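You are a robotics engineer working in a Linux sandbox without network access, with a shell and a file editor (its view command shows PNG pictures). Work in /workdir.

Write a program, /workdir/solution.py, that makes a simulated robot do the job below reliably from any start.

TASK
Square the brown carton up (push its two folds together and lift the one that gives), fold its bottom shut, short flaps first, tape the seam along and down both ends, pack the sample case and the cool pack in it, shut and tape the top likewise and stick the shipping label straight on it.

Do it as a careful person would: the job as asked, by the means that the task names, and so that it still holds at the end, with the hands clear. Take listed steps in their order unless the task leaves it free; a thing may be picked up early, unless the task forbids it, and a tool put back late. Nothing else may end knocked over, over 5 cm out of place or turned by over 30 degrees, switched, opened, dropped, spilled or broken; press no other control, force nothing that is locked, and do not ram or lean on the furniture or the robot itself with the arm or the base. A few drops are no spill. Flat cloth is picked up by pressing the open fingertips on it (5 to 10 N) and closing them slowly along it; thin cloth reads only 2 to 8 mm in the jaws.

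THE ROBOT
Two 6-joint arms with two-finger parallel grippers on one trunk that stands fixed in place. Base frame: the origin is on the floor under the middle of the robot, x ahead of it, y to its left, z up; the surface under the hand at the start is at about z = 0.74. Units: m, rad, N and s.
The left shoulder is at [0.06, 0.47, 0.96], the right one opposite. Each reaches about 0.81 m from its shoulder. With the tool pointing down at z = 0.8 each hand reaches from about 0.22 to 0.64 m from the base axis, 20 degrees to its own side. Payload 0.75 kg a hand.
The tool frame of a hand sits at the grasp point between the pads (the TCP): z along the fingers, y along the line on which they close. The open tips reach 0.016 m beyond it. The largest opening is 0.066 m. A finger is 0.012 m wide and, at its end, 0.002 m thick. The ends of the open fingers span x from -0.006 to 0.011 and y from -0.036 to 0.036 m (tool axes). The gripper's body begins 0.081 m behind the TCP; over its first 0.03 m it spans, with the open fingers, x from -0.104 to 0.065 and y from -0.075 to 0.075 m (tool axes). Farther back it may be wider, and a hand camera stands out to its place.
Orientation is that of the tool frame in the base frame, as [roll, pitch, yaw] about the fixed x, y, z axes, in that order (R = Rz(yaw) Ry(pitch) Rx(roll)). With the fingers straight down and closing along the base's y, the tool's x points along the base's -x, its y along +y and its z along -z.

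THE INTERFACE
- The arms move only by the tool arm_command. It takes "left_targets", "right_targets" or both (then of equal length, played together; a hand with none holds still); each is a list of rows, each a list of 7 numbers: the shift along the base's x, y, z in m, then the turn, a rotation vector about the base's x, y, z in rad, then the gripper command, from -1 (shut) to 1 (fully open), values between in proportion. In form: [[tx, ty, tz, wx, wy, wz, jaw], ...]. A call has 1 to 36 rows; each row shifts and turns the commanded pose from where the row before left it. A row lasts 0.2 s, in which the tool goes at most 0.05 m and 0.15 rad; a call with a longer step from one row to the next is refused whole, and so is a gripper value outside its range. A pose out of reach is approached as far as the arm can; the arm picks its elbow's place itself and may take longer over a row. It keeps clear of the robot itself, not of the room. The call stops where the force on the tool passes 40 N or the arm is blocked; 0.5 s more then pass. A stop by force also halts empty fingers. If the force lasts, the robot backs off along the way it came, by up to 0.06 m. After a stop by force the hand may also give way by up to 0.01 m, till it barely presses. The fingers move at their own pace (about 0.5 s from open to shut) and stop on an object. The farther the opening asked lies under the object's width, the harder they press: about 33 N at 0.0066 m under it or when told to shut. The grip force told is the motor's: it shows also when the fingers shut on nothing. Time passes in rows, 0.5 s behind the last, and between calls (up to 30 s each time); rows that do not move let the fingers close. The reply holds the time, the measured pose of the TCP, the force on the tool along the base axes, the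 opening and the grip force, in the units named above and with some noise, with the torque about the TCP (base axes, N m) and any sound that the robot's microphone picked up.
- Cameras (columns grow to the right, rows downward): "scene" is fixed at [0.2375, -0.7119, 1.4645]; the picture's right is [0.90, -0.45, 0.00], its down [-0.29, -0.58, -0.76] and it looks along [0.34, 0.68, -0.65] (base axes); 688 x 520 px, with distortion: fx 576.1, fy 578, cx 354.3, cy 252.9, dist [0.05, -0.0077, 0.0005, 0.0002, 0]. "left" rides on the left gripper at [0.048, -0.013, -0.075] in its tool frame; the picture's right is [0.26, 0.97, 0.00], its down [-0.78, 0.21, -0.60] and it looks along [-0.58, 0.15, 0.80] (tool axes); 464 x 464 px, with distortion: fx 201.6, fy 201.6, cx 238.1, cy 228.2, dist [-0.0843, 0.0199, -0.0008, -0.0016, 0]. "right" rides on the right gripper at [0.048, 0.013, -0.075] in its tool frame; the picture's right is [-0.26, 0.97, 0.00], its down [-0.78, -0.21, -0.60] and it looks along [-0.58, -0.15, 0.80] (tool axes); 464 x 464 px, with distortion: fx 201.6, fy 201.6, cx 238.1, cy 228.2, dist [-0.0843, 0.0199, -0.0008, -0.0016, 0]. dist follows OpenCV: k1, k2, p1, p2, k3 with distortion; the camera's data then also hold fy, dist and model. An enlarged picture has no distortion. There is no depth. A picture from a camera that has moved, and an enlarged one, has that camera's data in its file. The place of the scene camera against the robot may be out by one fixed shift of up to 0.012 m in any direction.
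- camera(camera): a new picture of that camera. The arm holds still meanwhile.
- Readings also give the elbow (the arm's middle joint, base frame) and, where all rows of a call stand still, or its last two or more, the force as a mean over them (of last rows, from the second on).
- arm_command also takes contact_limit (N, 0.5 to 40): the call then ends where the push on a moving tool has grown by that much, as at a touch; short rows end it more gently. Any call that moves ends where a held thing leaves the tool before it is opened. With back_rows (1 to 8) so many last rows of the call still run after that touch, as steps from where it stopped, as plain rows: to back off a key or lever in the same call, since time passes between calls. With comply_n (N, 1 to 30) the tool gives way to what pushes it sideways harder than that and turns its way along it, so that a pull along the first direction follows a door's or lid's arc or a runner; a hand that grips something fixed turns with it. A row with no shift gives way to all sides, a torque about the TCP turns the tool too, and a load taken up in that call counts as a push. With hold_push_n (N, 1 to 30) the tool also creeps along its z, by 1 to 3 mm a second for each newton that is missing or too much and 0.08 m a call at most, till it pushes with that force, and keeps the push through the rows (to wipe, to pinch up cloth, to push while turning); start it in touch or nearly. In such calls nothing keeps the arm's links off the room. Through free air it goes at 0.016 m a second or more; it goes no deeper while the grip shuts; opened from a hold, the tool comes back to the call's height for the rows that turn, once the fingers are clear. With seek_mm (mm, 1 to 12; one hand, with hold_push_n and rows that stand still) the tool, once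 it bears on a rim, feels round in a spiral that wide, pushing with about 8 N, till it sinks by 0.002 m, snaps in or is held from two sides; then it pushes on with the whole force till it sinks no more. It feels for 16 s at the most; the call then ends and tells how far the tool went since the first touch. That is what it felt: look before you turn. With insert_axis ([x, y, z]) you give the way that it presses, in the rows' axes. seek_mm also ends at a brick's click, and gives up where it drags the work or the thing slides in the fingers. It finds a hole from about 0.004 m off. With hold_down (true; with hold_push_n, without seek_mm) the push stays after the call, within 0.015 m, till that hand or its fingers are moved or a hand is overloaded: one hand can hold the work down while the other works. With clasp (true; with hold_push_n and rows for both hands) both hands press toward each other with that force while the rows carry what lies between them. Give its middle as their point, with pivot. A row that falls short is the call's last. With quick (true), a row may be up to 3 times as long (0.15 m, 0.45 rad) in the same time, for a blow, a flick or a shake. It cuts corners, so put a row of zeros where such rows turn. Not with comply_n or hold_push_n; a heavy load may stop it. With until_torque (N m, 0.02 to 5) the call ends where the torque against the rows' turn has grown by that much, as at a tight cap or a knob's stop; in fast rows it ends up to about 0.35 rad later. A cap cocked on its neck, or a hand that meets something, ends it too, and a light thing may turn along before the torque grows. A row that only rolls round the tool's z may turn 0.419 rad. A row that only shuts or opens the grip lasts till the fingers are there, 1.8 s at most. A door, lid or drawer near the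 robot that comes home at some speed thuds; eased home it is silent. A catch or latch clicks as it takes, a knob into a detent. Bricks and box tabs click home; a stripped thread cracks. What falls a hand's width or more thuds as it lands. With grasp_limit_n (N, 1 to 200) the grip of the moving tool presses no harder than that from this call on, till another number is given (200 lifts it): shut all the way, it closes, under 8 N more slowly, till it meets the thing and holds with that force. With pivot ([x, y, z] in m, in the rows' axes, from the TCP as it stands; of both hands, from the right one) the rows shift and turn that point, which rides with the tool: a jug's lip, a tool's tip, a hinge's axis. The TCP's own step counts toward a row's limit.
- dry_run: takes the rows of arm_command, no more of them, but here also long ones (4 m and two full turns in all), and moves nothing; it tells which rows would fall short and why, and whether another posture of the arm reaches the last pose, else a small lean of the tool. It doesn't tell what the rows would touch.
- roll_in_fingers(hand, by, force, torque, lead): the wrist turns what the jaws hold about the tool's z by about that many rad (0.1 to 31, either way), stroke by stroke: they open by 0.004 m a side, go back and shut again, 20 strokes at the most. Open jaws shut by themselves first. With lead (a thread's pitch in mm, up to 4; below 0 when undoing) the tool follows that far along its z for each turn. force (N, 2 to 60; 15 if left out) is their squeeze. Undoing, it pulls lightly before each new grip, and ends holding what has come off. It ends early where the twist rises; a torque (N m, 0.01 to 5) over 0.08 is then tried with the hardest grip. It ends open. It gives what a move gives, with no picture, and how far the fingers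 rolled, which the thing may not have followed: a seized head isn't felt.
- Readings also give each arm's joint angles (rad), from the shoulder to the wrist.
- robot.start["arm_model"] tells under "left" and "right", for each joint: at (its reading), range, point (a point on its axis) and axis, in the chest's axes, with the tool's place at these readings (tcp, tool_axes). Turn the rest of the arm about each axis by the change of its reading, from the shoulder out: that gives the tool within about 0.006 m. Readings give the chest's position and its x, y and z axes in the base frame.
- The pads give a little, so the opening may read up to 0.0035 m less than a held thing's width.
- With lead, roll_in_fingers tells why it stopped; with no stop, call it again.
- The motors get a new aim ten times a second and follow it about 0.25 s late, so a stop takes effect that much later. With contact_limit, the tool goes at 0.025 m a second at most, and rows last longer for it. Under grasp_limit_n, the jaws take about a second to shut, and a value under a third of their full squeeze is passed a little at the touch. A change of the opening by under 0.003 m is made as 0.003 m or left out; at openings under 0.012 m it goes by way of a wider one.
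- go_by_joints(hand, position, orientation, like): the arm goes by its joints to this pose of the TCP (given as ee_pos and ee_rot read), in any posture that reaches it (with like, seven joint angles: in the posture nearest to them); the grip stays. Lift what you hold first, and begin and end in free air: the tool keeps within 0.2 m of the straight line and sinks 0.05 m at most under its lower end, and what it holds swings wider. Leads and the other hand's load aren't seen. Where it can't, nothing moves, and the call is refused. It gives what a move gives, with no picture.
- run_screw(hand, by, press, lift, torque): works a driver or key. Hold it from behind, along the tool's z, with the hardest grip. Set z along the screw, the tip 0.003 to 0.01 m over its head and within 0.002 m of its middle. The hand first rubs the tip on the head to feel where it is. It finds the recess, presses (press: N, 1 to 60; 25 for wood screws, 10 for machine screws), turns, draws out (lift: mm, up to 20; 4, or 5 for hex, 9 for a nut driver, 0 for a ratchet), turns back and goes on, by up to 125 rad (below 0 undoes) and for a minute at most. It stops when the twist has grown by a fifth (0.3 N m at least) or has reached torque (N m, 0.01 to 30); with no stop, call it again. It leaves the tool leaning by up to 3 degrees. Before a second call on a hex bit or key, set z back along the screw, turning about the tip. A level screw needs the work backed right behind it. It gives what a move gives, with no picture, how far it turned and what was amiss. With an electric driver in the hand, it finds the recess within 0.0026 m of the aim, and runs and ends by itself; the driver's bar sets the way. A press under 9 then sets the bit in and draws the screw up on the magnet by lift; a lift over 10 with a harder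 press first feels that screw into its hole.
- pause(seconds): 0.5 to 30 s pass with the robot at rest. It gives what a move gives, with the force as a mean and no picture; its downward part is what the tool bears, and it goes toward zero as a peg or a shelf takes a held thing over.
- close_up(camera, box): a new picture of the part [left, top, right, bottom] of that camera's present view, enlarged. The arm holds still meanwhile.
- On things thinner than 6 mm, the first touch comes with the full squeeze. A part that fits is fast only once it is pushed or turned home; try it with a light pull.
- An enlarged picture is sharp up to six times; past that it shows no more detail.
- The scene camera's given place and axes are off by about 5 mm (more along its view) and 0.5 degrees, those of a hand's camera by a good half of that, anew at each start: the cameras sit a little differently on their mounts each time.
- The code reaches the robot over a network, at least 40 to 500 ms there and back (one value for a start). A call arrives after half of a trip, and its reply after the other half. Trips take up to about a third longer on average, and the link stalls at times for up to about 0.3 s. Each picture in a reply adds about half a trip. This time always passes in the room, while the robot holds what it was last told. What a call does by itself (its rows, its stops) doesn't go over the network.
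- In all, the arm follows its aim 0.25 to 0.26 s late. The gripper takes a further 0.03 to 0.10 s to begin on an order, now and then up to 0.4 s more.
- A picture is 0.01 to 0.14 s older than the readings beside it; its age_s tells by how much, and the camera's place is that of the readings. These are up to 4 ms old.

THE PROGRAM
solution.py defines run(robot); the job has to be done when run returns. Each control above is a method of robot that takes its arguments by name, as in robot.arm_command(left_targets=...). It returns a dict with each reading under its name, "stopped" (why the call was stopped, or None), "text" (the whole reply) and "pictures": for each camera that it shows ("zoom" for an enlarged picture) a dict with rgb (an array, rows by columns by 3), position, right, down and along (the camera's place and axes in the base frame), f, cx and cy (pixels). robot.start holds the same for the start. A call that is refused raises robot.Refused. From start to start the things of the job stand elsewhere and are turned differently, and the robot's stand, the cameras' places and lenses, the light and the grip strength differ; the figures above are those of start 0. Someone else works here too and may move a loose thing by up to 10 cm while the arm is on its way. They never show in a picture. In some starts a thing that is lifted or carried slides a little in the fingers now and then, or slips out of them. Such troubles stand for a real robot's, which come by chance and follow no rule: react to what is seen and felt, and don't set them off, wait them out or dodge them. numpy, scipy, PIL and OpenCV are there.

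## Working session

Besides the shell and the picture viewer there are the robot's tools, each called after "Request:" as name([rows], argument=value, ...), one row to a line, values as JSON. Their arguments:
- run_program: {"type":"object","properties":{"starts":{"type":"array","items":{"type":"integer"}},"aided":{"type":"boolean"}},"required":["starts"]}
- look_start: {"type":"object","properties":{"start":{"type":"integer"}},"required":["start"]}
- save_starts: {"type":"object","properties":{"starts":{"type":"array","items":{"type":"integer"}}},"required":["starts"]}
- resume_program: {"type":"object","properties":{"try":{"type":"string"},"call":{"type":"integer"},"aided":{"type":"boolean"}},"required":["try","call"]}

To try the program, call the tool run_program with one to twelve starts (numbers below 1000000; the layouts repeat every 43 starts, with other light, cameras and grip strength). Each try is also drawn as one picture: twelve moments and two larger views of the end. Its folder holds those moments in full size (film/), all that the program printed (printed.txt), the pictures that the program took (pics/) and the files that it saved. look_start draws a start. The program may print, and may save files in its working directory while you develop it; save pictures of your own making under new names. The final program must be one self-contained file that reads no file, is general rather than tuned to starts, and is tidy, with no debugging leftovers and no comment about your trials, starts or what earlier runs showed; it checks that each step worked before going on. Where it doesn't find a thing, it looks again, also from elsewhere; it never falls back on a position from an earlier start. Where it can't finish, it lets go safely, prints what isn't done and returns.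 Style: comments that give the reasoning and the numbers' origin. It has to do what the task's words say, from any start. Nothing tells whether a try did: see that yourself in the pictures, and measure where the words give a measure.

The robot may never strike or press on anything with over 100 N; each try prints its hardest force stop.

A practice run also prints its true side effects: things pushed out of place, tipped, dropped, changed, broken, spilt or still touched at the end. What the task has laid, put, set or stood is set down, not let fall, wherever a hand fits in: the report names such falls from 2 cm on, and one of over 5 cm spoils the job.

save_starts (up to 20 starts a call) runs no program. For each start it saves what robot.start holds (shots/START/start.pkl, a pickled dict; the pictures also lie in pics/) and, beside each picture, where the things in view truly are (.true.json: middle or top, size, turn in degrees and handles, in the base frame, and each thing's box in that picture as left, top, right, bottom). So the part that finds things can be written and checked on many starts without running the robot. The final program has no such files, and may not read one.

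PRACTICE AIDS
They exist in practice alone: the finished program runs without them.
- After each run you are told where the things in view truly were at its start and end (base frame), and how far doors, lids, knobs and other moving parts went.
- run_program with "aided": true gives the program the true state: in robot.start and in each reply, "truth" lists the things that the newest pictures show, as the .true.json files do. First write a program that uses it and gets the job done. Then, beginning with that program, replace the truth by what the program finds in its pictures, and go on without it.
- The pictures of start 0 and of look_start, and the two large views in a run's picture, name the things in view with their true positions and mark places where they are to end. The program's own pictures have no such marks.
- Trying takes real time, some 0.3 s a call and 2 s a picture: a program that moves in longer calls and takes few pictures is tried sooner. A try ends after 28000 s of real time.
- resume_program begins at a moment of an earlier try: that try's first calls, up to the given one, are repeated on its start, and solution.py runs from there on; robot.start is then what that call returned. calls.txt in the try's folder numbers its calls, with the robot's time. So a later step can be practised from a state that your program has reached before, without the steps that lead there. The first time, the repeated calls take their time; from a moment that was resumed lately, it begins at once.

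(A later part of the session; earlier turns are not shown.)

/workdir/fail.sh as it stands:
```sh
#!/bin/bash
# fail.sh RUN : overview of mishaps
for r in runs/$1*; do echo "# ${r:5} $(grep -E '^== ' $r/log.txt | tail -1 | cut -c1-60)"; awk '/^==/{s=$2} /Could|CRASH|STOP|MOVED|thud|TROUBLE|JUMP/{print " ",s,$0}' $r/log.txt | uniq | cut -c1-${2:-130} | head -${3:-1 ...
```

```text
truly, at the start (base frame, m): brown carton middle [0.467, -0.078, 0.742], turned -90.0 degrees; sample case middle [0.459, 0.246, 0.771], turned -10.0 degrees; brown carton inside top [0.422, -0.078, 0.816], turned -90.0 degrees; cool pack middle [0.441, 0.144, 0.761], turned -9.0 degrees; shipping label middle [0.636, 0.14, 0.815], turned -90.0 degrees; brown carton left bottom flap middle [0.383, -0.045, 0.748], turned to 0.0 degrees (shut 90.0, open 0.0); brown carton front bottom flap middle [0.379, -0.078, 0.742], turned to 0.0 degrees (shut 90.0, open 0.0); brown carton back bottom flap middle [0.379, -0.223, 0.751], turned to 0.0 degrees (shut 90.0, open 0.0); brown carton left wall middle [0.467, -0.045, 0.748], turned to 2.0 degrees (shut 90.0, open 0.0); cold goods tray middle [0.45, 0.195, 0.748], turned -10.0 degrees; brown carton back wall middle [0.467, -0.223, 0.751], turned to 178.0 degrees (shut 90.0, open 0.0); brown carton left top flap middle [0.551, -0.045, 0.748], turned to 0.0 degrees (shut 90.0, open 0.0); brown carton front top flap middle [0.555, -0.078, 0.742], turned to 0.0 degrees (shut 90.0, open 0.0); brown carton back top flap middle [0.555, -0.223, 0.751], turned to 0.0 degrees (shut 90.0, open 0.0); label feeder middle [0.662, 0.14, 0.777], turned -90.0 degrees
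truly, at the end (base frame, m): brown carton middle [0.391, -0.21, 0.792], turned 176.0 degrees; shipping label middle [0.391, -0.113, 0.845], turned -94.0 degrees; brown carton front top flap middle [0.393, -0.173, 0.843], turned to 90.1 degrees (shut 90.0, open 0.0); brown carton right top flap middle [0.323, -0.128, 0.839], turned to 89.9 degrees (shut 90.0, open 0.0); brown carton left top flap middle [0.463, -0.142, 0.839], turned to 89.9 degrees (shut 90.0, open 0.0); cold goods tray middle [0.45, 0.195, 0.748], turned -10.0 degrees; brown carton back top flap middle [0.392, -0.098, 0.843], turned to 90.2 degrees (shut 90.0, open 0.0); brown carton right wall middle [0.286, -0.127, 0.792], turned to 87.3 degrees (shut 90.0, open 0.0); red tape gun middle [0.494, -0.441, 0.769], turned 5.0 degrees; brown carton back wall middle [0.395, -0.061, 0.792], turned to 92.7 degrees (shut 90.0, open 0.0); brown carton left wall middle [0.499, -0.143, 0.792], turned to 87.3 degrees (shut 90.0, open 0.0); label feeder middle [0.662, 0.14, 0.777], turned -90.0 degrees
truly, parts that move: brown carton left bottom flap turns from 90 (shut) to 0 (open) degrees: 0 at the start, 0 to 154.6 on the way, 89.7 at the end; brown carton front bottom flap turns from 90 (shut) to 0 (open) degrees: 0 at the start, -2 to 90.4 on the way, 90 at the end; brown carton back bottom flap turns from 90 (shut) to 0 (open) degrees: 0 at the start, 0 to 90.4 on the way, 90 at the end; brown carton left wall turns from 90 (shut) to 0 (open) degrees: 2 at the start, 2 to 135 on the way, 87.3 at the end; brown carton back wall turns from 90 (shut) to 0 (open) degrees: 178 at the start, 45 to 178 on the way, 92.7 at the end; brown carton left top flap turns from 90 (shut) to 0 (open) degrees: 0 at the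 start, 0 to 148.1 on the way, 89.9 at the end; brown carton front top flap turns from 90 (shut) to 0 (open) degrees: 0 at the start, -68.3 to 90.4 on the way, 90.1 at the end; brown carton back top flap turns from 90 (shut) to 0 (open) degrees: 0 at the start, -72.2 to 90.3 on the way, 90.2 at the end

start 3144: the program ran to its end; ended at 1175 s after 766 calls; force stops 0; side effects: none; picture: runs/114_start3144/film.png
truly, at the start (base frame, m): brown carton middle [0.374, 0.019, 0.742], turned -105.0 degrees; sample case middle [0.415, 0.301, 0.771], turned -96.0 degrees; brown carton inside top [0.331, 0.031, 0.816], turned -105.0 degrees; cool pack middle [0.312, 0.312, 0.761], turned -96.0 degrees; shipping label middle [0.549, 0.27, 0.815], turned -82.0 degrees; brown carton front bottom flap middle [0.289, 0.042, 0.742], turned to 0.0 degrees (shut 90.0, open 0.0); brown carton left bottom flap middle [0.302, 0.073, 0.748], turned to 0.0 degrees (shut 90.0, open 0.0); brown carton back bottom flap middle [0.251, -0.097, 0.751], turned to 0.0 degrees (shut 90.0, open 0.0); brown carton left wall middle [0.382, 0.051, 0.748], turned to 2.0 degrees (shut 90.0, open 0.0); brown carton back wall middle [0.336, -0.12, 0.751], turned to 178.0 degrees (shut 90.0, open 0.0); brown carton front top flap middle [0.458, -0.004, 0.742], turned to 0.0 degrees (shut 90.0, open 0.0); brown carton left top flap middle [0.463, 0.029, 0.748], turned to 0.0 degrees (shut 90.0, open 0.0); brown carton back top flap middle [0.42, -0.143, 0.751], turned to 0.0 degrees (shut 90.0, open 0.0); cold goods tray middle [0.363, 0.306, 0.748], turned -96.0 degrees; label feeder middle [0.574, 0.273, 0.777], turned -82.0 degrees; teal scrub top middle [0.734,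 0.529, 0.781], its own corners (two of the hem, then the upper outer ends) [[0.62, 0.536, 0.742], [0.751, 0.554, 0.741], [0.634, 0.428, 0.746], [0.663, 0.599, 0.741]], the middle of its top edge [0.867, 0.502, 0.743], 13% lying open
truly, at the end (base frame, m): brown carton middle [0.387, -0.213, 0.792], turned 177.0 degrees; shipping label middle [0.391, -0.118, 0.845], turned -93.0 degrees; brown carton front top flap middle [0.389, -0.176, 0.843], turned to 90.2 degrees (shut 90.0, open 0.0); brown carton right top flap middle [0.319, -0.133, 0.839], turned to 89.9 degrees (shut 90.0, open 0.0); red tape gun middle [0.427, -0.383, 0.769], turned -17.0 degrees; brown carton left top flap middle [0.458, -0.144, 0.839], turned to 89.9 degrees (shut 90.0, open 0.0); brown carton back top flap middle [0.388, -0.101, 0.843], turned to 90.2 degrees (shut 90.0, open 0.0); brown carton right wall middle [0.282, -0.132, 0.792], turned to 87.6 degrees (shut 90.0, open 0.0); cold goods tray middle [0.363, 0.306, 0.748], turned -96.0 degrees; brown carton back wall middle [0.39, -0.064, 0.792], turned to 92.4 degrees (shut 90.0, open 0.0); brown carton left wall middle [0.495, -0.145, 0.792], turned to 87.6 degrees (shut 90.0, open 0.0); label feeder middle [0.574, 0.273, 0.777], turned -82.0 degrees
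truly, parts that move: brown carton front bottom flap turns from 90 (shut) to 0 (open) degrees: 0 at the start, -2 to 90.5 on the way, 90 at the end; brown carton left bottom flap turns from 90 (shut) to 0 (open) degrees: 0 at the start, 0 to 153.6 on the way, 89.7 at the end; brown carton back bottom flap turns from 90 (shut) to 0 (open) degrees: 0 at the start, 0 to 90.5 on the way, 90 at the end; brown carton left wall turns from 90 (shut) to 0 (open) degrees: 2 at the start, 2 to 135 on the way, 87.6 at the end; brown carton back wall turns from 90 (shut) to 0 (open) degrees: 178 at the start, 45 to 178 on the way, 92.4 at the end; brown carton front top flap turns from 90 (shut) to 0 (open) degrees: 0 at the start, -68 to 90.4 on the way, 90.2 at the end; brown carton left top flap turns from 90 (shut) to 0 (open) degrees: 0 at the start, 0 to 146.1 on the way, 89.9 at the end; brown carton back top flap turns from 90 (shut) to 0 (open) degrees: 0 at the start, -78.9 to 90.3 on the way, 90.2 at the end

start 3148: the program ran to its end; ended at 1537 s after 780 calls; force stops 0; side effects: none; picture: runs/114_start3148/film.png
truly, at the start (base frame, m): brown carton middle [0.363, 0.029, 0.742], turned -75.0 degrees; sample case middle [0.461, 0.28, 0.771], turned -102.0 degrees; brown carton inside top [0.32, 0.017, 0.816], turned -75.0 degrees; cool pack middle [0.359, 0.302, 0.761], turned -102.0 degrees; shipping label middle [0.606, 0.269, 0.815], turned -89.0 degrees; brown carton left bottom flap middle [0.274, 0.039, 0.748], turned to 0.0 degrees (shut 90.0, open 0.0); brown carton front bottom flap middle [0.279, 0.006, 0.742], turned to 0.0 degrees (shut 90.0, open 0.0); brown carton back bottom flap middle [0.316, -0.134, 0.751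], turned to 0.0 degrees (shut 90.0, open 0.0); brown carton left wall middle [0.355, 0.06, 0.748], turned to 2.0 degrees (shut 90.0, open 0.0); cold goods tray middle [0.41, 0.291, 0.748], turned -102.0 degrees; brown carton back wall middle [0.401, -0.111, 0.751], turned to 178.0 degrees (shut 90.0, open 0.0); brown carton left top flap middle [0.435, 0.082, 0.748], turned to 0.0 degrees (shut 90.0, open 0.0); label feeder middle [0.632, 0.27, 0.777], turned -89.0 degrees; brown carton front top flap middle [0.448, 0.052, 0.742], turned to 0.0 degrees (shut 90.0, open 0.0); brown carton back top flap middle [0.485, -0.088, 0.751], turned to 0.0 degrees (shut 90.0, open 0.0); red tape gun middle [0.428, -0.317, 0.769], turned -1.0 degrees
truly, at the end (base frame, m): brown carton middle [0.386, -0.207, 0.792], turned 176.0 degrees; shipping label middle [0.388, -0.109, 0.845], turned -93.0 degrees; brown carton front top flap middle [0.388, -0.17, 0.843], turned to 90.1 degrees (shut 90.0, open 0.0); brown carton right top flap middle [0.317, -0.126, 0.839], turned to 89.9 degrees (shut 90.0, open 0.0); red tape gun middle [0.412, -0.314, 0.769], turned 4.0 degrees; brown carton left top flap middle [0.457, -0.138, 0.839], turned to 89.9 degrees (shut 90.0, open 0.0); brown carton back top flap middle [0.386, -0.095, 0.843], turned to 90.2 degrees (shut 90.0, open 0.0); brown carton right wall middle [0.28, -0.126, 0.792], turned to 87.4 degrees (shut 90.0, open 0.0); cold goods tray middle [0.41, 0.291, 0.748], turned -102.0 degrees; brown carton back wall middle [0.389, -0.058, 0.792], turned to 92.6 degrees (shut 90.0, open 0.0); brown carton right bottom flap middle [0.317, -0.126, 0.745], turned to 89.7 degrees (shut 90.0, open 0.0); brown carton left wall middle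 [0.494, -0.139, 0.792], turned to 87.4 degrees (shut 90.0, open 0.0); label feeder middle [0.632, 0.27, 0.777], turned -89.0 degrees
truly, parts that move: brown carton left bottom flap turns from 90 (shut) to 0 (open) degrees: 0 at the start, 0 to 153.8 on the way, 89.7 at the end; brown carton front bottom flap turns from 90 (shut) to 0 (open) degrees: 0 at the start, -2.1 to 90.4 on the way, 90 at the end; brown carton back bottom flap turns from 90 (shut) to 0 (open) degrees: 0 at the start, 0 to 90.5 on the way, 90 at the end; brown carton left wall turns from 90 (shut) to 0 (open) degrees: 2 at the start, 2 to 135 on the way, 87.4 at the end; brown carton back wall turns from 90 (shut) to 0 (open) degrees: 178 at the start, 45 to 178 on the way, 92.6 at the end; brown carton left top flap turns from 90 (shut) to 0 (open) degrees: 0 at the start, 0 to 144.9 on the way, 89.9 at the end; brown carton front top flap turns from 90 (shut) to 0 (open) degrees: 0 at the start, -67.6 to 90.4 on the way, 90.1 at the end; brown carton back top flap turns from 90 (shut) to 0 (open) degrees: 0 at the start, -74.2 to 90.4 on the way, 90.2 at the end

start 3150: the program ran to its end; ended at 1578 s after 840 calls; force stops 0; side effects: none; picture: runs/114_start3150/film.png
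truly, at the start (base frame, m): brown carton middle [0.41, 0.012, 0.742], turned -97.0 degrees; sample case middle [0.365, 0.249, 0.771], turned 95.0 degrees; brown carton inside top [0.366, 0.018, 0.816], turned -97.0 degrees; cool pack middle [0.469, 0.258, 0.761], turned 95.0 degrees; shipping label middle [0.604, 0.242, 0.815], turned -86.0 degrees; brown carton back bottom flap middle [0.306, -0.121, 0.751], turned to 0.0 degrees (shut 90.0, open 0.0); brown carton back wall middle [0.393, -0.131, 0.751], turned to 178.0 degrees (shut 90.0, open 0.0); brown carton front bottom flap middle [0.323, 0.023, 0.742], turned to 0.0 degrees (shut 90.0, open 0.0); brown carton left bottom flap middle [0.331, 0.055, 0.748], turned to 0.0 degrees (shut 90.0, open 0.0); brown carton left wall middle [0.414, 0.045, 0.748], turned to 2.0 degrees (shut 90.0, open 0.0); brown carton back top flap middle [0.48, -0.142, 0.751], turned to 0.0 degrees (shut 90.0, open 0.0); brown carton front top flap middle [0.497, 0.002, 0.742], turned to 0.0 degrees (shut 90.0, open 0.0); brown carton left top flap middle [0.497, 0.035, 0.748], turned to 0.0 degrees (shut 90.0, open 0.0); cold goods tray middle [0.417, 0.253, 0.748], turned 95.0 degrees; label feeder middle [0.629, 0.243, 0.777], turned -86.0 degrees; red tape gun middle [0.472, -0.353, 0.769], turned -13.0 degrees
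truly, at the end (base frame, m): brown carton middle [0.385, -0.213, 0.792], turned 176.0 degrees; shipping label middle [0.387, -0.118, 0.845], turned -94.0 degrees; brown carton front top flap middle [0.388, -0.176, 0.843], turned to 90.1 degrees (shut 90.0, open 0.0); brown carton right top flap middle [0.318, -0.132, 0.839], turned to 90.0 degrees (shut 90.0, open 0.0); red tape gun middle [0.459, -0.348, 0.769], turned -9.0 degrees; brown carton left top flap middle [0.457, -0.145, 0.839], turned to 90.0 degrees (shut 90.0, open 0.0); brown carton back top flap middle [0.388, -0.101, 0.843], turned to 90.3 degrees (shut 90.0, open 0.0); brown carton right wall middle [0.281, -0.131, 0.792], turned to 87.5 degrees (shut 90.0, open 0.0); cold goods tray middle [0.417, 0.253, 0.748], turned 95.0 degrees; brown carton back wall middle [0.39, -0.065, 0.792], turned to 92.5 degrees (shut 90.0, open 0.0); brown carton right bottom flap middle [0.318, -0.132, 0.745], turned to 89.7 degrees (shut 90.0, open 0.0); brown carton left wall middle [0.494, -0.147, 0.792], turned to 87.5 degrees (shut 90.0, open 0.0); label feeder middle [0.629, 0.243, 0.777], turned -86.0 degrees
truly, parts that move: brown carton back bottom flap turns from 90 (shut) to 0 (open) degrees: 0 at the start, 0 to 90.5 on the way, 90.1 at the end; brown carton back wall turns from 90 (shut) to 0 (open) degrees: 178 at the start, 45 to 178 on the way, 92.5 at the end; brown carton front bottom flap turns from 90 (shut) to 0 (open) degrees: 0 at the start, -2.1 to 90.4 on the way, 90 at the end; brown carton left bottom flap turns from 90 (shut) to 0 (open) degrees: 0 at the start, 0 to 153.6 on the way, 89.7 at the end; brown carton left wall turns from 90 (shut) to 0 (open) degrees: 2 at the start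, 2 to 135 on the way, 87.5 at the end; brown carton back top flap turns from 90 (shut) to 0 (open) degrees: 0 at the start, -82.5 to 90.4 on the way, 90.3 at the end; brown carton front top flap turns from 90 (shut) to 0 (open) degrees: 0 at the start, -74.1 to 90.4 on the way, 90.1 at the end; brown carton left top flap turns from 90 (shut) to 0 (open) degrees: 0 at the start, 0 to 148.2 on the way, 90 at the end

start 3153: the program ran to its end; ended at 1317 s after 738 calls; force stops 0; side effects: none; picture: runs/114_start3153/film.png
truly, at the start (base frame, m): brown carton middle [0.384, -0.048, 0.742], turned -53.0 degrees; sample case middle [0.418, 0.208, 0.771], turned -90.0 degrees; brown carton inside top [0.348, -0.074, 0.816], turned -53.0 degrees; cool pack middle [0.314, 0.208, 0.761], turned -90.0 degrees; shipping label middle [0.541, 0.204, 0.815], turned -73.0 degrees; cold goods tray middle [0.366, 0.208, 0.748], turned -90.0 degrees; brown carton left wall middle [0.364, -0.022, 0.748], turned to 2.0 degrees (shut 90.0, open 0.0); brown carton left bottom flap middle [0.297, -0.071, 0.748], turned to 0.0 degrees (shut 90.0, open 0.0); brown carton front bottom flap middle [0.313, -0.1, 0.742], turned to 0.0 degrees (shut 90.0, open 0.0); brown carton left top flap middle [0.431, 0.028, 0.748], turned to 0.0 degrees (shut 90.0, open 0.0); brown carton front top flap middle [0.454, 0.004, 0.742], turned to 0.0 degrees (shut 90.0, open 0.0); brown carton back wall middle [0.47, -0.164, 0.751], turned to 178.0 degrees (shut 90.0, open 0.0); brown carton back bottom flap middle [0.4, -0.216, 0.751], turned to 0.0 degrees (shut 90.0, open 0.0); label feeder middle [0.566, 0.212, 0.777], turned -73.0 degrees; brown carton back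 top flap middle [0.54, -0.112, 0.751], turned to 0.0 degrees (shut 90.0, open 0.0); red tape gun middle [0.377, -0.392, 0.769], turned 0.0 degrees
truly, at the end (base frame, m): brown carton middle [0.386, -0.216, 0.792], turned 175.0 degrees; shipping label middle [0.389, -0.12, 0.845], turned -95.0 degrees; brown carton front top flap middle [0.389, -0.179, 0.843], turned to 90.2 degrees (shut 90.0, open 0.0); red tape gun middle [0.367, -0.392, 0.769], turned 0.0 degrees; brown carton right top flap middle [0.32, -0.135, 0.839], turned to 89.9 degrees (shut 90.0, open 0.0); cold goods tray middle [0.366, 0.208, 0.748], turned -90.0 degrees; brown carton left top flap middle [0.459, -0.148, 0.839], turned to 89.9 degrees (shut 90.0, open 0.0); brown carton back top flap middle [0.39, -0.104, 0.843], turned to 90.2 degrees (shut 90.0, open 0.0); brown carton right wall middle [0.283, -0.133, 0.792], turned to 88.1 degrees (shut 90.0, open 0.0); brown carton back wall middle [0.393, -0.067, 0.792], turned to 91.9 degrees (shut 90.0, open 0.0); brown carton right bottom flap middle [0.32, -0.135, 0.745], turned to 89.7 degrees (shut 90.0, open 0.0); brown carton left wall middle [0.496, -0.15, 0.792], turned to 88.1 degrees (shut 90.0, open 0.0); label feeder middle [0.566, 0.212, 0.777], turned -73.0 degrees
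truly, parts that move: brown carton left wall turns from 90 (shut) to 0 (open) degrees: 2 at the start, 2 to 135 on the way, 88.1 at the end; brown carton left bottom flap turns from 90 (shut) to 0 (open) degrees: 0 at the start, 0 to 152.9 on the way, 89.7 at the end; brown carton front bottom flap turns from 90 (shut) to 0 (open) degrees: 0 at the start, -2 to 90.4 on the way, 90 at the end; brown carton left top flap turns from 90 (shut) to 0 (open) degrees: 0 at the start, 0 to 141.2 on the way, 89.9 at the end; brown carton front top flap turns from 90 (shut) to 0 (open) degrees: 0 at the start, -68.5 to 90.4 on the way, 90.2 at the end; brown carton back wall turns from 90 (shut) to 0 (open) degrees: 178 at the start, 45 to 178 on the way, 91.9 at the end; brown carton back bottom flap turns from 90 (shut) to 0 (open) degrees: 0 at the start, 0 to 90.4 on the way, 90.1 at the end; brown carton back top flap turns from 90 (shut) to 0 (open) degrees: 0 at the start, -75.9 to 90.3 on the way, 90.2 at the end

start 3157: the program ran to its end; ended at 315 s after 244 calls; force stops 0; side effects: none; picture: runs/114_start3157/film.png
truly, at the start (base frame, m): brown carton middle [0.407, -0.139, 0.742], turned -70.0 degrees; sample case middle [0.487, 0.165, 0.771], turned -81.0 degrees; brown carton inside top [0.365, -0.154, 0.816], turned -70.0 degrees; cool pack middle [0.384, 0.149, 0.761], turned -81.0 degrees; shipping label middle [0.644, 0.074, 0.815], turned -78.0 degrees; brown carton back wall middle [0.457, -0.275, 0.751], turned to 178.0 degrees (shut 90.0, open 0.0); cold goods tray middle [0.435, 0.157, 0.748], turned -81.0 degrees; brown carton back bottom flap middle [0.375, -0.305, 0.751], turned to 0.0 degrees (shut 90.0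, open 0.0); brown carton back top flap middle [0.539, -0.244, 0.751], turned to 0.0 degrees (shut 90.0, open 0.0); brown carton front bottom flap middle [0.325, -0.169, 0.742], turned to 0.0 degrees (shut 90.0, open 0.0); brown carton left wall middle [0.396, -0.108, 0.748], turned to 2.0 degrees (shut 90.0, open 0.0); brown carton left bottom flap middle [0.317, -0.137, 0.748], turned to 0.0 degrees (shut 90.0, open 0.0); brown carton front top flap middle [0.489, -0.108, 0.742], turned to 0.0 degrees (shut 90.0, open 0.0); brown carton left top flap middle [0.474, -0.079, 0.748], turned to 0.0 degrees (shut 90.0, open 0.0); red tape gun middle [0.5, -0.484, 0.769], turned 22.0 degrees; label feeder middle [0.669, 0.079, 0.777], turned -78.0 degrees
truly, at the end (base frame, m): brown carton middle [0.374, -0.144, 0.742], turned -82.0 degrees; sample case middle [0.487, 0.165, 0.771], turned -81.0 degrees; brown carton inside top [0.33, -0.15, 0.816], turned -82.0 degrees; cool pack middle [0.384, 0.149, 0.761], turned -81.0 degrees; shipping label middle [0.644, 0.074, 0.815], turned -78.0 degrees; brown carton back bottom flap middle [0.307, -0.3, 0.751], turned to 0.0 degrees (shut 90.0, open 0.0); brown carton back wall middle [0.394, -0.288, 0.751], turned to 178.0 degrees (shut 90.0, open 0.0); cold goods tray middle [0.435, 0.157, 0.748], turned -81.0 degrees; brown carton back top flap middle [0.481, -0.275, 0.751], turned to 0.0 degrees (shut 90.0, open 0.0); brown carton front bottom flap middle [0.287, -0.156, 0.742], turned to 0.1 degrees (shut 90.0, open 0.0); red tape gun middle [0.5, -0.484, 0.769], turned 22.0 degrees; brown carton left bottom flap middle [0.287, -0.123, 0.748], turned to 0.0 degrees (shut 90.0, open 0.0); brown carton left wall middle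 [0.369, -0.112, 0.748], turned to 2.0 degrees (shut 90.0, open 0.0); brown carton front top flap middle [0.461, -0.132, 0.742], turned to 0.0 degrees (shut 90.0, open 0.0); brown carton left top flap middle [0.452, -0.1, 0.748], turned to 0.0 degrees (shut 90.0, open 0.0); label feeder middle [0.669, 0.079, 0.777], turned -78.0 degrees
truly, parts that move: brown carton back wall turns from 90 (shut) to 0 (open) degrees: 178 at the start, 178 to 178 on the way, 178 at the end; brown carton back bottom flap turns from 90 (shut) to 0 (open) degrees: 0 at the start, 0 to 0 on the way, 0 at the end; brown carton back top flap turns from 90 (shut) to 0 (open) degrees: 0 at the start, 0 to 0 on the way, 0 at the end; brown carton front bottom flap turns from 90 (shut) to 0 (open) degrees: 0 at the start, 0 to 0.1 on the way, 0.1 at the end; brown carton left wall turns from 90 (shut) to 0 (open) degrees: 2 at the start, 2 to 2 on the way, 2 at the end; brown carton left bottom flap turns from 90 (shut) to 0 (open) degrees: 0 at the start, 0 to 0 on the way, 0 at the end; brown carton front top flap turns from 90 (shut) to 0 (open) degrees: 0 at the start, 0 to 0 on the way, 0 at the end; brown carton left top flap turns from 90 (shut) to 0 (open) degrees: 0 at the start, 0 to 0 on the way, 0 at the end

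start 3159: the program ran to its end; ended at 1233 s after 789 calls; force stops 0; side effects: none; picture: runs/114_start3159/film.png
truly, at the start (base frame, m): brown carton middle [0.348, -0.099, 0.742], turned -60.0 degrees; sample case middle [0.307, 0.144, 0.771], turned 92.0 degrees; brown carton inside top [0.31, -0.121, 0.816], turned -60.0 degrees; cool pack middle [0.41, 0.148, 0.761], turned 92.0 degrees; shipping label middle [0.591, 0.142, 0.815], turned -92.0 degrees; brown carton left bottom flap middle [0.259, -0.112, 0.748], turned to 0.0 degrees (shut 90.0, open 0.0); brown carton front bottom flap middle [0.272, -0.142, 0.742], turned to 0.0 degrees (shut 90.0, open 0.0); brown carton left wall middle [0.332, -0.071, 0.748], turned to 2.0 degrees (shut 90.0, open 0.0); cold goods tray middle [0.358, 0.146, 0.748], turned 92.0 degrees; brown carton back bottom flap middle [0.344, -0.268, 0.751], turned to 0.0 degrees (shut 90.0, open 0.0); brown carton back wall middle [0.42, -0.225, 0.751], turned to 178.0 degrees (shut 90.0, open 0.0); brown carton left top flap middle [0.405, -0.03, 0.748], turned to 0.0 degrees (shut 90.0, open 0.0); brown carton front top flap middle [0.425, -0.056, 0.742], turned to 0.0 degrees (shut 90.0, open 0.0); brown carton back top flap middle [0.496, -0.182, 0.751], turned to 0.0 degrees (shut 90.0, open 0.0); label feeder middle [0.616, 0.141, 0.777], turned -92.0 degrees; red tape gun middle [0.408, -0.437, 0.769], turned 7.0 degrees
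truly, at the end (base frame, m): brown carton middle [0.382, -0.209, 0.792], turned 176.0 degrees; cool pack middle [0.372, -0.096, 0.764], turned -3.0 degrees; shipping label middle [0.384, -0.115, 0.845], turned -94.0 degrees; brown carton front top flap middle [0.385, -0.172, 0.843], turned to 90.2 degrees (shut 90.0, open 0.0); brown carton right top flap middle [0.315, -0.128, 0.839], turned to 90.0 degrees (shut 90.0, open 0.0); red tape gun middle [0.391, -0.43, 0.769], turned 10.0 degrees; cold goods tray middle [0.358, 0.146, 0.748], turned 92.0 degrees; brown carton left top flap middle [0.454, -0.141, 0.839], turned to 90.0 degrees (shut 90.0, open 0.0); brown carton back top flap middle [0.384, -0.097, 0.843], turned to 90.3 degrees (shut 90.0, open 0.0); brown carton right wall middle [0.278, -0.127, 0.792], turned to 87.3 degrees (shut 90.0, open 0.0); brown carton back wall middle [0.386, -0.06, 0.792], turned to 92.7 degrees (shut 90.0, open 0.0); brown carton right bottom flap middle [0.315, -0.128, 0.745], turned to 89.7 degrees (shut 90.0, open 0.0); brown carton left wall middle [0.491, -0.142, 0.792], turned to 87.3 degrees (shut 90.0, open 0.0); label feeder middle [0.617, 0.141, 0.777], turned -92.0 degrees
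truly, parts that move: brown carton left bottom flap turns from 90 (shut) to 0 (open) degrees: 0 at the start, 0 to 152.8 on the way, 89.7 at the end; brown carton front bottom flap turns from 90 (shut) to 0 (open) degrees: 0 at the start, -2.3 to 90.4 on the way, 90 at the end; brown carton left wall turns from 90 (shut) to 0 (open) degrees: 2 at the start, 2 to 134.5 on the way, 87.3 at the end; brown carton back bottom flap turns from 90 (shut) to 0 (open) degrees: 0 at the start, 0 to 90.4 on the way, 90 at the end; brown carton back wall turns from 90 (shut) to 0 (open) degrees: 178 at the start, 45.5 to 178 on the way, 92.7 at the end; brown carton left top flap turns from 90 (shut) to 0 (open) degrees: 0 at the start, 0 to 147.9 on the way, 90 at the end; brown carton front top flap turns from 90 (shut) to 0 (open) degrees: 0 at the start, -67.5 to 90.4 on the way, 90.2 at the end; brown carton back top flap turns from 90 (shut) to 0 (open) degrees: 0 at the start, -80.8 to 90.3 on the way, 90.3 at the end

start 3162: the program ran to its end; ended at 1453 s after 945 calls; force stops 0; side effects: none; picture: runs/114_start3162/film.png
truly, at the start (base frame, m): brown carton middle [0.467, -0.028, 0.742], turned -90.0 degrees; sample case middle [0.439, 0.174, 0.771], turned -177.0 degrees; brown carton inside top [0.422, -0.028, 0.816], turned -90.0 degrees; cool pack middle [0.435, 0.278, 0.761], turned -177.0 degrees; shipping label middle [0.636, 0.19, 0.815], turned -90.0 degrees; cold goods tray middle [0.437, 0.226, 0.748], turned -177.0 degrees; brown carton left bottom flap middle [0.383, 0.005, 0.748], turned to 0.0 degrees (shut 90.0, open 0.0); brown carton front bottom flap middle [0.379, -0.028, 0.742], turned to 0.0 degrees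 (shut 90.0, open 0.0); brown carton back bottom flap middle [0.379, -0.173, 0.751], turned to 0.0 degrees (shut 90.0, open 0.0); brown carton left wall middle [0.467, 0.005, 0.748], turned to 2.0 degrees (shut 90.0, open 0.0); brown carton back wall middle [0.467, -0.173, 0.751], turned to 178.0 degrees (shut 90.0, open 0.0); brown carton left top flap middle [0.551, 0.005, 0.748], turned to 0.0 degrees (shut 90.0, open 0.0); brown carton front top flap middle [0.555, -0.028, 0.742], turned to 0.0 degrees (shut 90.0, open 0.0); brown carton back top flap middle [0.555, -0.173, 0.751], turned to 0.0 degrees (shut 90.0, open 0.0); label feeder middle [0.662, 0.19, 0.777], turned -90.0 degrees
truly, at the end (base frame, m): brown carton middle [0.389, -0.205, 0.792], turned 176.0 degrees; shipping label middle [0.389, -0.107, 0.845], turned -93.0 degrees; brown carton front top flap middle [0.392, -0.168, 0.843], turned to 90.2 degrees (shut 90.0, open 0.0); brown carton right top flap middle [0.321, -0.124, 0.839], turned to 90.0 degrees (shut 90.0, open 0.0); cold goods tray middle [0.437, 0.226, 0.748], turned -177.0 degrees; brown carton left top flap middle [0.46, -0.136, 0.839], turned to 90.0 degrees (shut 90.0, open 0.0); brown carton back top flap middle [0.39, -0.093, 0.843], turned to 90.3 degrees (shut 90.0, open 0.0); brown carton right wall middle [0.284, -0.123, 0.792], turned to 87.3 degrees (shut 90.0, open 0.0); red tape gun middle [0.491, -0.393, 0.769], turned 5.0 degrees; brown carton back wall middle [0.392, -0.056, 0.792], turned to 92.7 degrees (shut 90.0, open 0.0); brown carton left wall middle [0.497, -0.137, 0.792], turned to 87.3 degrees (shut 90.0, open 0.0); label feeder middle [0.662, 0.19, 0.777], turned -90.0 degrees
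truly, parts that move: brown carton left bottom flap turns from 90 (shut) to 0 (open) degrees: 0 at the start, 0 to 152.5 on the way, 89.7 at the end; brown carton front bottom flap turns from 90 (shut) to 0 (open) degrees: 0 at the start, -2.1 to 90.4 on the way, 90 at the end; brown carton back bottom flap turns from 90 (shut) to 0 (open) degrees: 0 at the start, 0 to 90.4 on the way, 90 at the end; brown carton left wall turns from 90 (shut) to 0 (open) degrees: 2 at the start, 2 to 134.9 on the way, 87.3 at the end; brown carton back wall turns from 90 (shut) to 0 (open) degrees: 178 at the start, 45.1 to 178 on the way, 92.7 at the end; brown carton left top flap turns from 90 (shut) to 0 (open) degrees: 0 at the start, 0 to 147.2 on the way, 90 at the end; brown carton front top flap turns from 90 (shut) to 0 (open) degrees: 0 at the start, -67.9 to 90.4 on the way, 90.2 at the end; brown carton back top flap turns from 90 (shut) to 0 (open) degrees: 0 at the start, -72.2 to 90.4 on the way, 90.3 at the end

start 3170: the program ran to its end; ended at 1337 s after 777 calls; force stops 0; side effects: none; picture: runs/114_start3170/film.png
truly, at the start (base frame, m): brown carton middle [0.408, -0.106, 0.742], turned -86.0 degrees; sample case middle [0.532, 0.171, 0.771], turned -80.0 degrees; brown carton inside top [0.364, -0.109, 0.816], turned -86.0 degrees; cool pack middle [0.429, 0.152, 0.761], turned -80.0 degrees; shipping label middle [0.676, 0.161, 0.815], turned -85.0 degrees; brown carton left bottom flap middle [0.323, -0.079, 0.748], turned to 0.0 degrees (shut 90.0, open 0.0); brown carton front bottom flap middle [0.321, -0.112, 0.742], turned to 0.0 degrees (shut 90.0, open 0.0); brown carton left wall middle [0.406, -0.073,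 0.748], turned to 2.0 degrees (shut 90.0, open 0.0); cold goods tray middle [0.481, 0.162, 0.748], turned -80.0 degrees; brown carton back bottom flap middle [0.331, -0.256, 0.751], turned to 0.0 degrees (shut 90.0, open 0.0); brown carton left top flap middle [0.49, -0.067, 0.748], turned to 0.0 degrees (shut 90.0, open 0.0); brown carton front top flap middle [0.496, -0.099, 0.742], turned to 0.0 degrees (shut 90.0, open 0.0); brown carton back wall middle [0.419, -0.25, 0.751], turned to 178.0 degrees (shut 90.0, open 0.0); brown carton back top flap middle [0.506, -0.244, 0.751], turned to 0.0 degrees (shut 90.0, open 0.0); label feeder middle [0.702, 0.163, 0.777], turned -85.0 degrees
truly, at the end (base frame, m): brown carton middle [0.39, -0.202, 0.792], turned 176.0 degrees; shipping label middle [0.395, -0.107, 0.845], turned -95.0 degrees; brown carton front top flap middle [0.393, -0.165, 0.843], turned to 90.1 degrees (shut 90.0, open 0.0); brown carton right top flap middle [0.323, -0.122, 0.839], turned to 89.9 degrees (shut 90.0, open 0.0); brown carton left top flap middle [0.463, -0.133, 0.839], turned to 89.9 degrees (shut 90.0, open 0.0); brown carton back top flap middle [0.394, -0.09, 0.843], turned to 90.2 degrees (shut 90.0, open 0.0); brown carton right wall middle [0.286, -0.12, 0.792], turned to 88.4 degrees (shut 90.0, open 0.0); cold goods tray middle [0.481, 0.162, 0.748], turned -80.0 degrees; red tape gun middle [0.479, -0.451, 0.769], turned -17.0 degrees; brown carton back wall middle [0.396, -0.053, 0.792], turned to 91.6 degrees (shut 90.0, open 0.0); brown carton right bottom flap middle [0.323, -0.122, 0.745], turned to 89.7 degrees (shut 90.0, open 0.0); brown carton left wall middle [0.5, -0.134, 0.792], turned to 88.4 degrees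 (shut 90.0, open 0.0); brown carton back bottom flap middle [0.394, -0.09, 0.742], turned to 90.0 degrees (shut 90.0, open 0.0)
truly, parts that move: brown carton left bottom flap turns from 90 (shut) to 0 (open) degrees: 0 at the start, 0 to 153.6 on the way, 89.7 at the end; brown carton front bottom flap turns from 90 (shut) to 0 (open) degrees: 0 at the start, -2.1 to 90.5 on the way, 90 at the end; brown carton left wall turns from 90 (shut) to 0 (open) degrees: 2 at the start, 2 to 134.8 on the way, 88.4 at the end; brown carton back bottom flap turns from 90 (shut) to 0 (open) degrees: 0 at the start, 0 to 90.5 on the way, 90 at the end; brown carton left top flap turns from 90 (shut) to 0 (open) degrees: 0 at the start, 0 to 146.4 on the way, 89.9 at the end; brown carton front top flap turns from 90 (shut) to 0 (open) degrees: 0 at the start, -68.2 to 90.7 on the way, 90.1 at the end; brown carton back wall turns from 90 (shut) to 0 (open) degrees: 178 at the start, 45.2 to 178 on the way, 91.6 at the end; brown carton back top flap turns from 90 (shut) to 0 (open) degrees: 0 at the start, -64.6 to 90.5 on the way, 90.2 at the end
```

```bash
cd /workdir; ./fail.sh 114 140 12
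```

```text
# 114_start3139 == 19 ALL DONE (call 768, t 1214, real 1433)
  3   STOP 123 stopped in row 5 (right hand): the held thing left the tool; the commanded pose is now the measured one
  14   STOP 613 left hand out of reach, approached as far as the arm can: row 13 (row 13: the arm would meet the robot's body; short by 0.00
# 114_start3141 == 19 ALL DONE (call 856, t 1550, real 1756)
  11   STOP 430 stopped in row 3 (left hand): the held thing left the tool; the commanded pose is now the measured one
  11 Could not pack the cool pack: stopped in row 3 (left hand): the held thing left the tool; the commanded pose is now the measured one.
  12   STOP 549 stopped in row 3 (right hand): the held thing left the tool; the commanded pose is now the measured one
  12 Could not pack the sample case: stopped in row 3 (right hand): the held thing left the tool; the commanded pose is now the measured one
# 114_start3143 == 14 tape the top (call 817, t 1783, real 1840)
  2   JUMP carton [34 5]
  8 Could not tip the carton on its end: the carton does not stay where it is seen.
  14   STOP 845 stopped in row 10 (right hand): the held thing left the tool; the commanded pose is now the measured one
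  14 Could not tape the top: stopped in row 10 (right hand): the held thing left the tool; the commanded pose is now the measured one.
  14   MOVED tape gun [115 270]
  14 Could not tape the top: the tape gun is not to be found.
  14 TROUBLE 1120 gave up [-0.61 -0.61 -0.61 -0.61  0.25  0.25]
# 114_start3144 == 19 ALL DONE (call 766, t 1173, real 1453)
  2   JUMP carton [33 4]
# 114_start3146 == 19 ALL DONE (call 834, t 1464, real 1742)
# 114_start3148 == 19 ALL DONE (call 780, t 1531, real 1739)
# 114_start3150 == 19 ALL DONE (call 840, t 1574, real 1765)
  8 Could not tip the carton on its end: the carton does not stay where it is seen.
# 114_start3153 == 19 ALL DONE (call 738, t 1314, real 1538)
  3   STOP 117 stopped in row 5 (right hand): the held thing left the tool; the commanded pose is now the measured one
# 114_start3157 == 1 square the carton up (call 19, t 30, real 35)
  1 Could not square the carton up: the fingers did not come down on the table beside the carton.
  1 TROUBLE 241 gave up [0.25 0.25 0.1  0.23 0.25 0.25]
# 114_start3159 == 19 ALL DONE (call 789, t 1231, real 1478)
  3   STOP 130 stopped in row 5 (right hand): the held thing left the tool; the commanded pose is now the measured one
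# 114_start3162 == 19 ALL DONE (call 945, t 1451, real 1770)
  2   JUMP carton [44 20]
  8 Could not tip the carton on its end: the carton does not stay where it is seen.
  11   MOVED cool pack [22 59]
  11   JUMP cool pack [20 58]
  11 Could not pack the cool pack: the cool pack has been moved.
# 114_start3170 == 19 ALL DONE (call 777, t 1333, real 1547)
```

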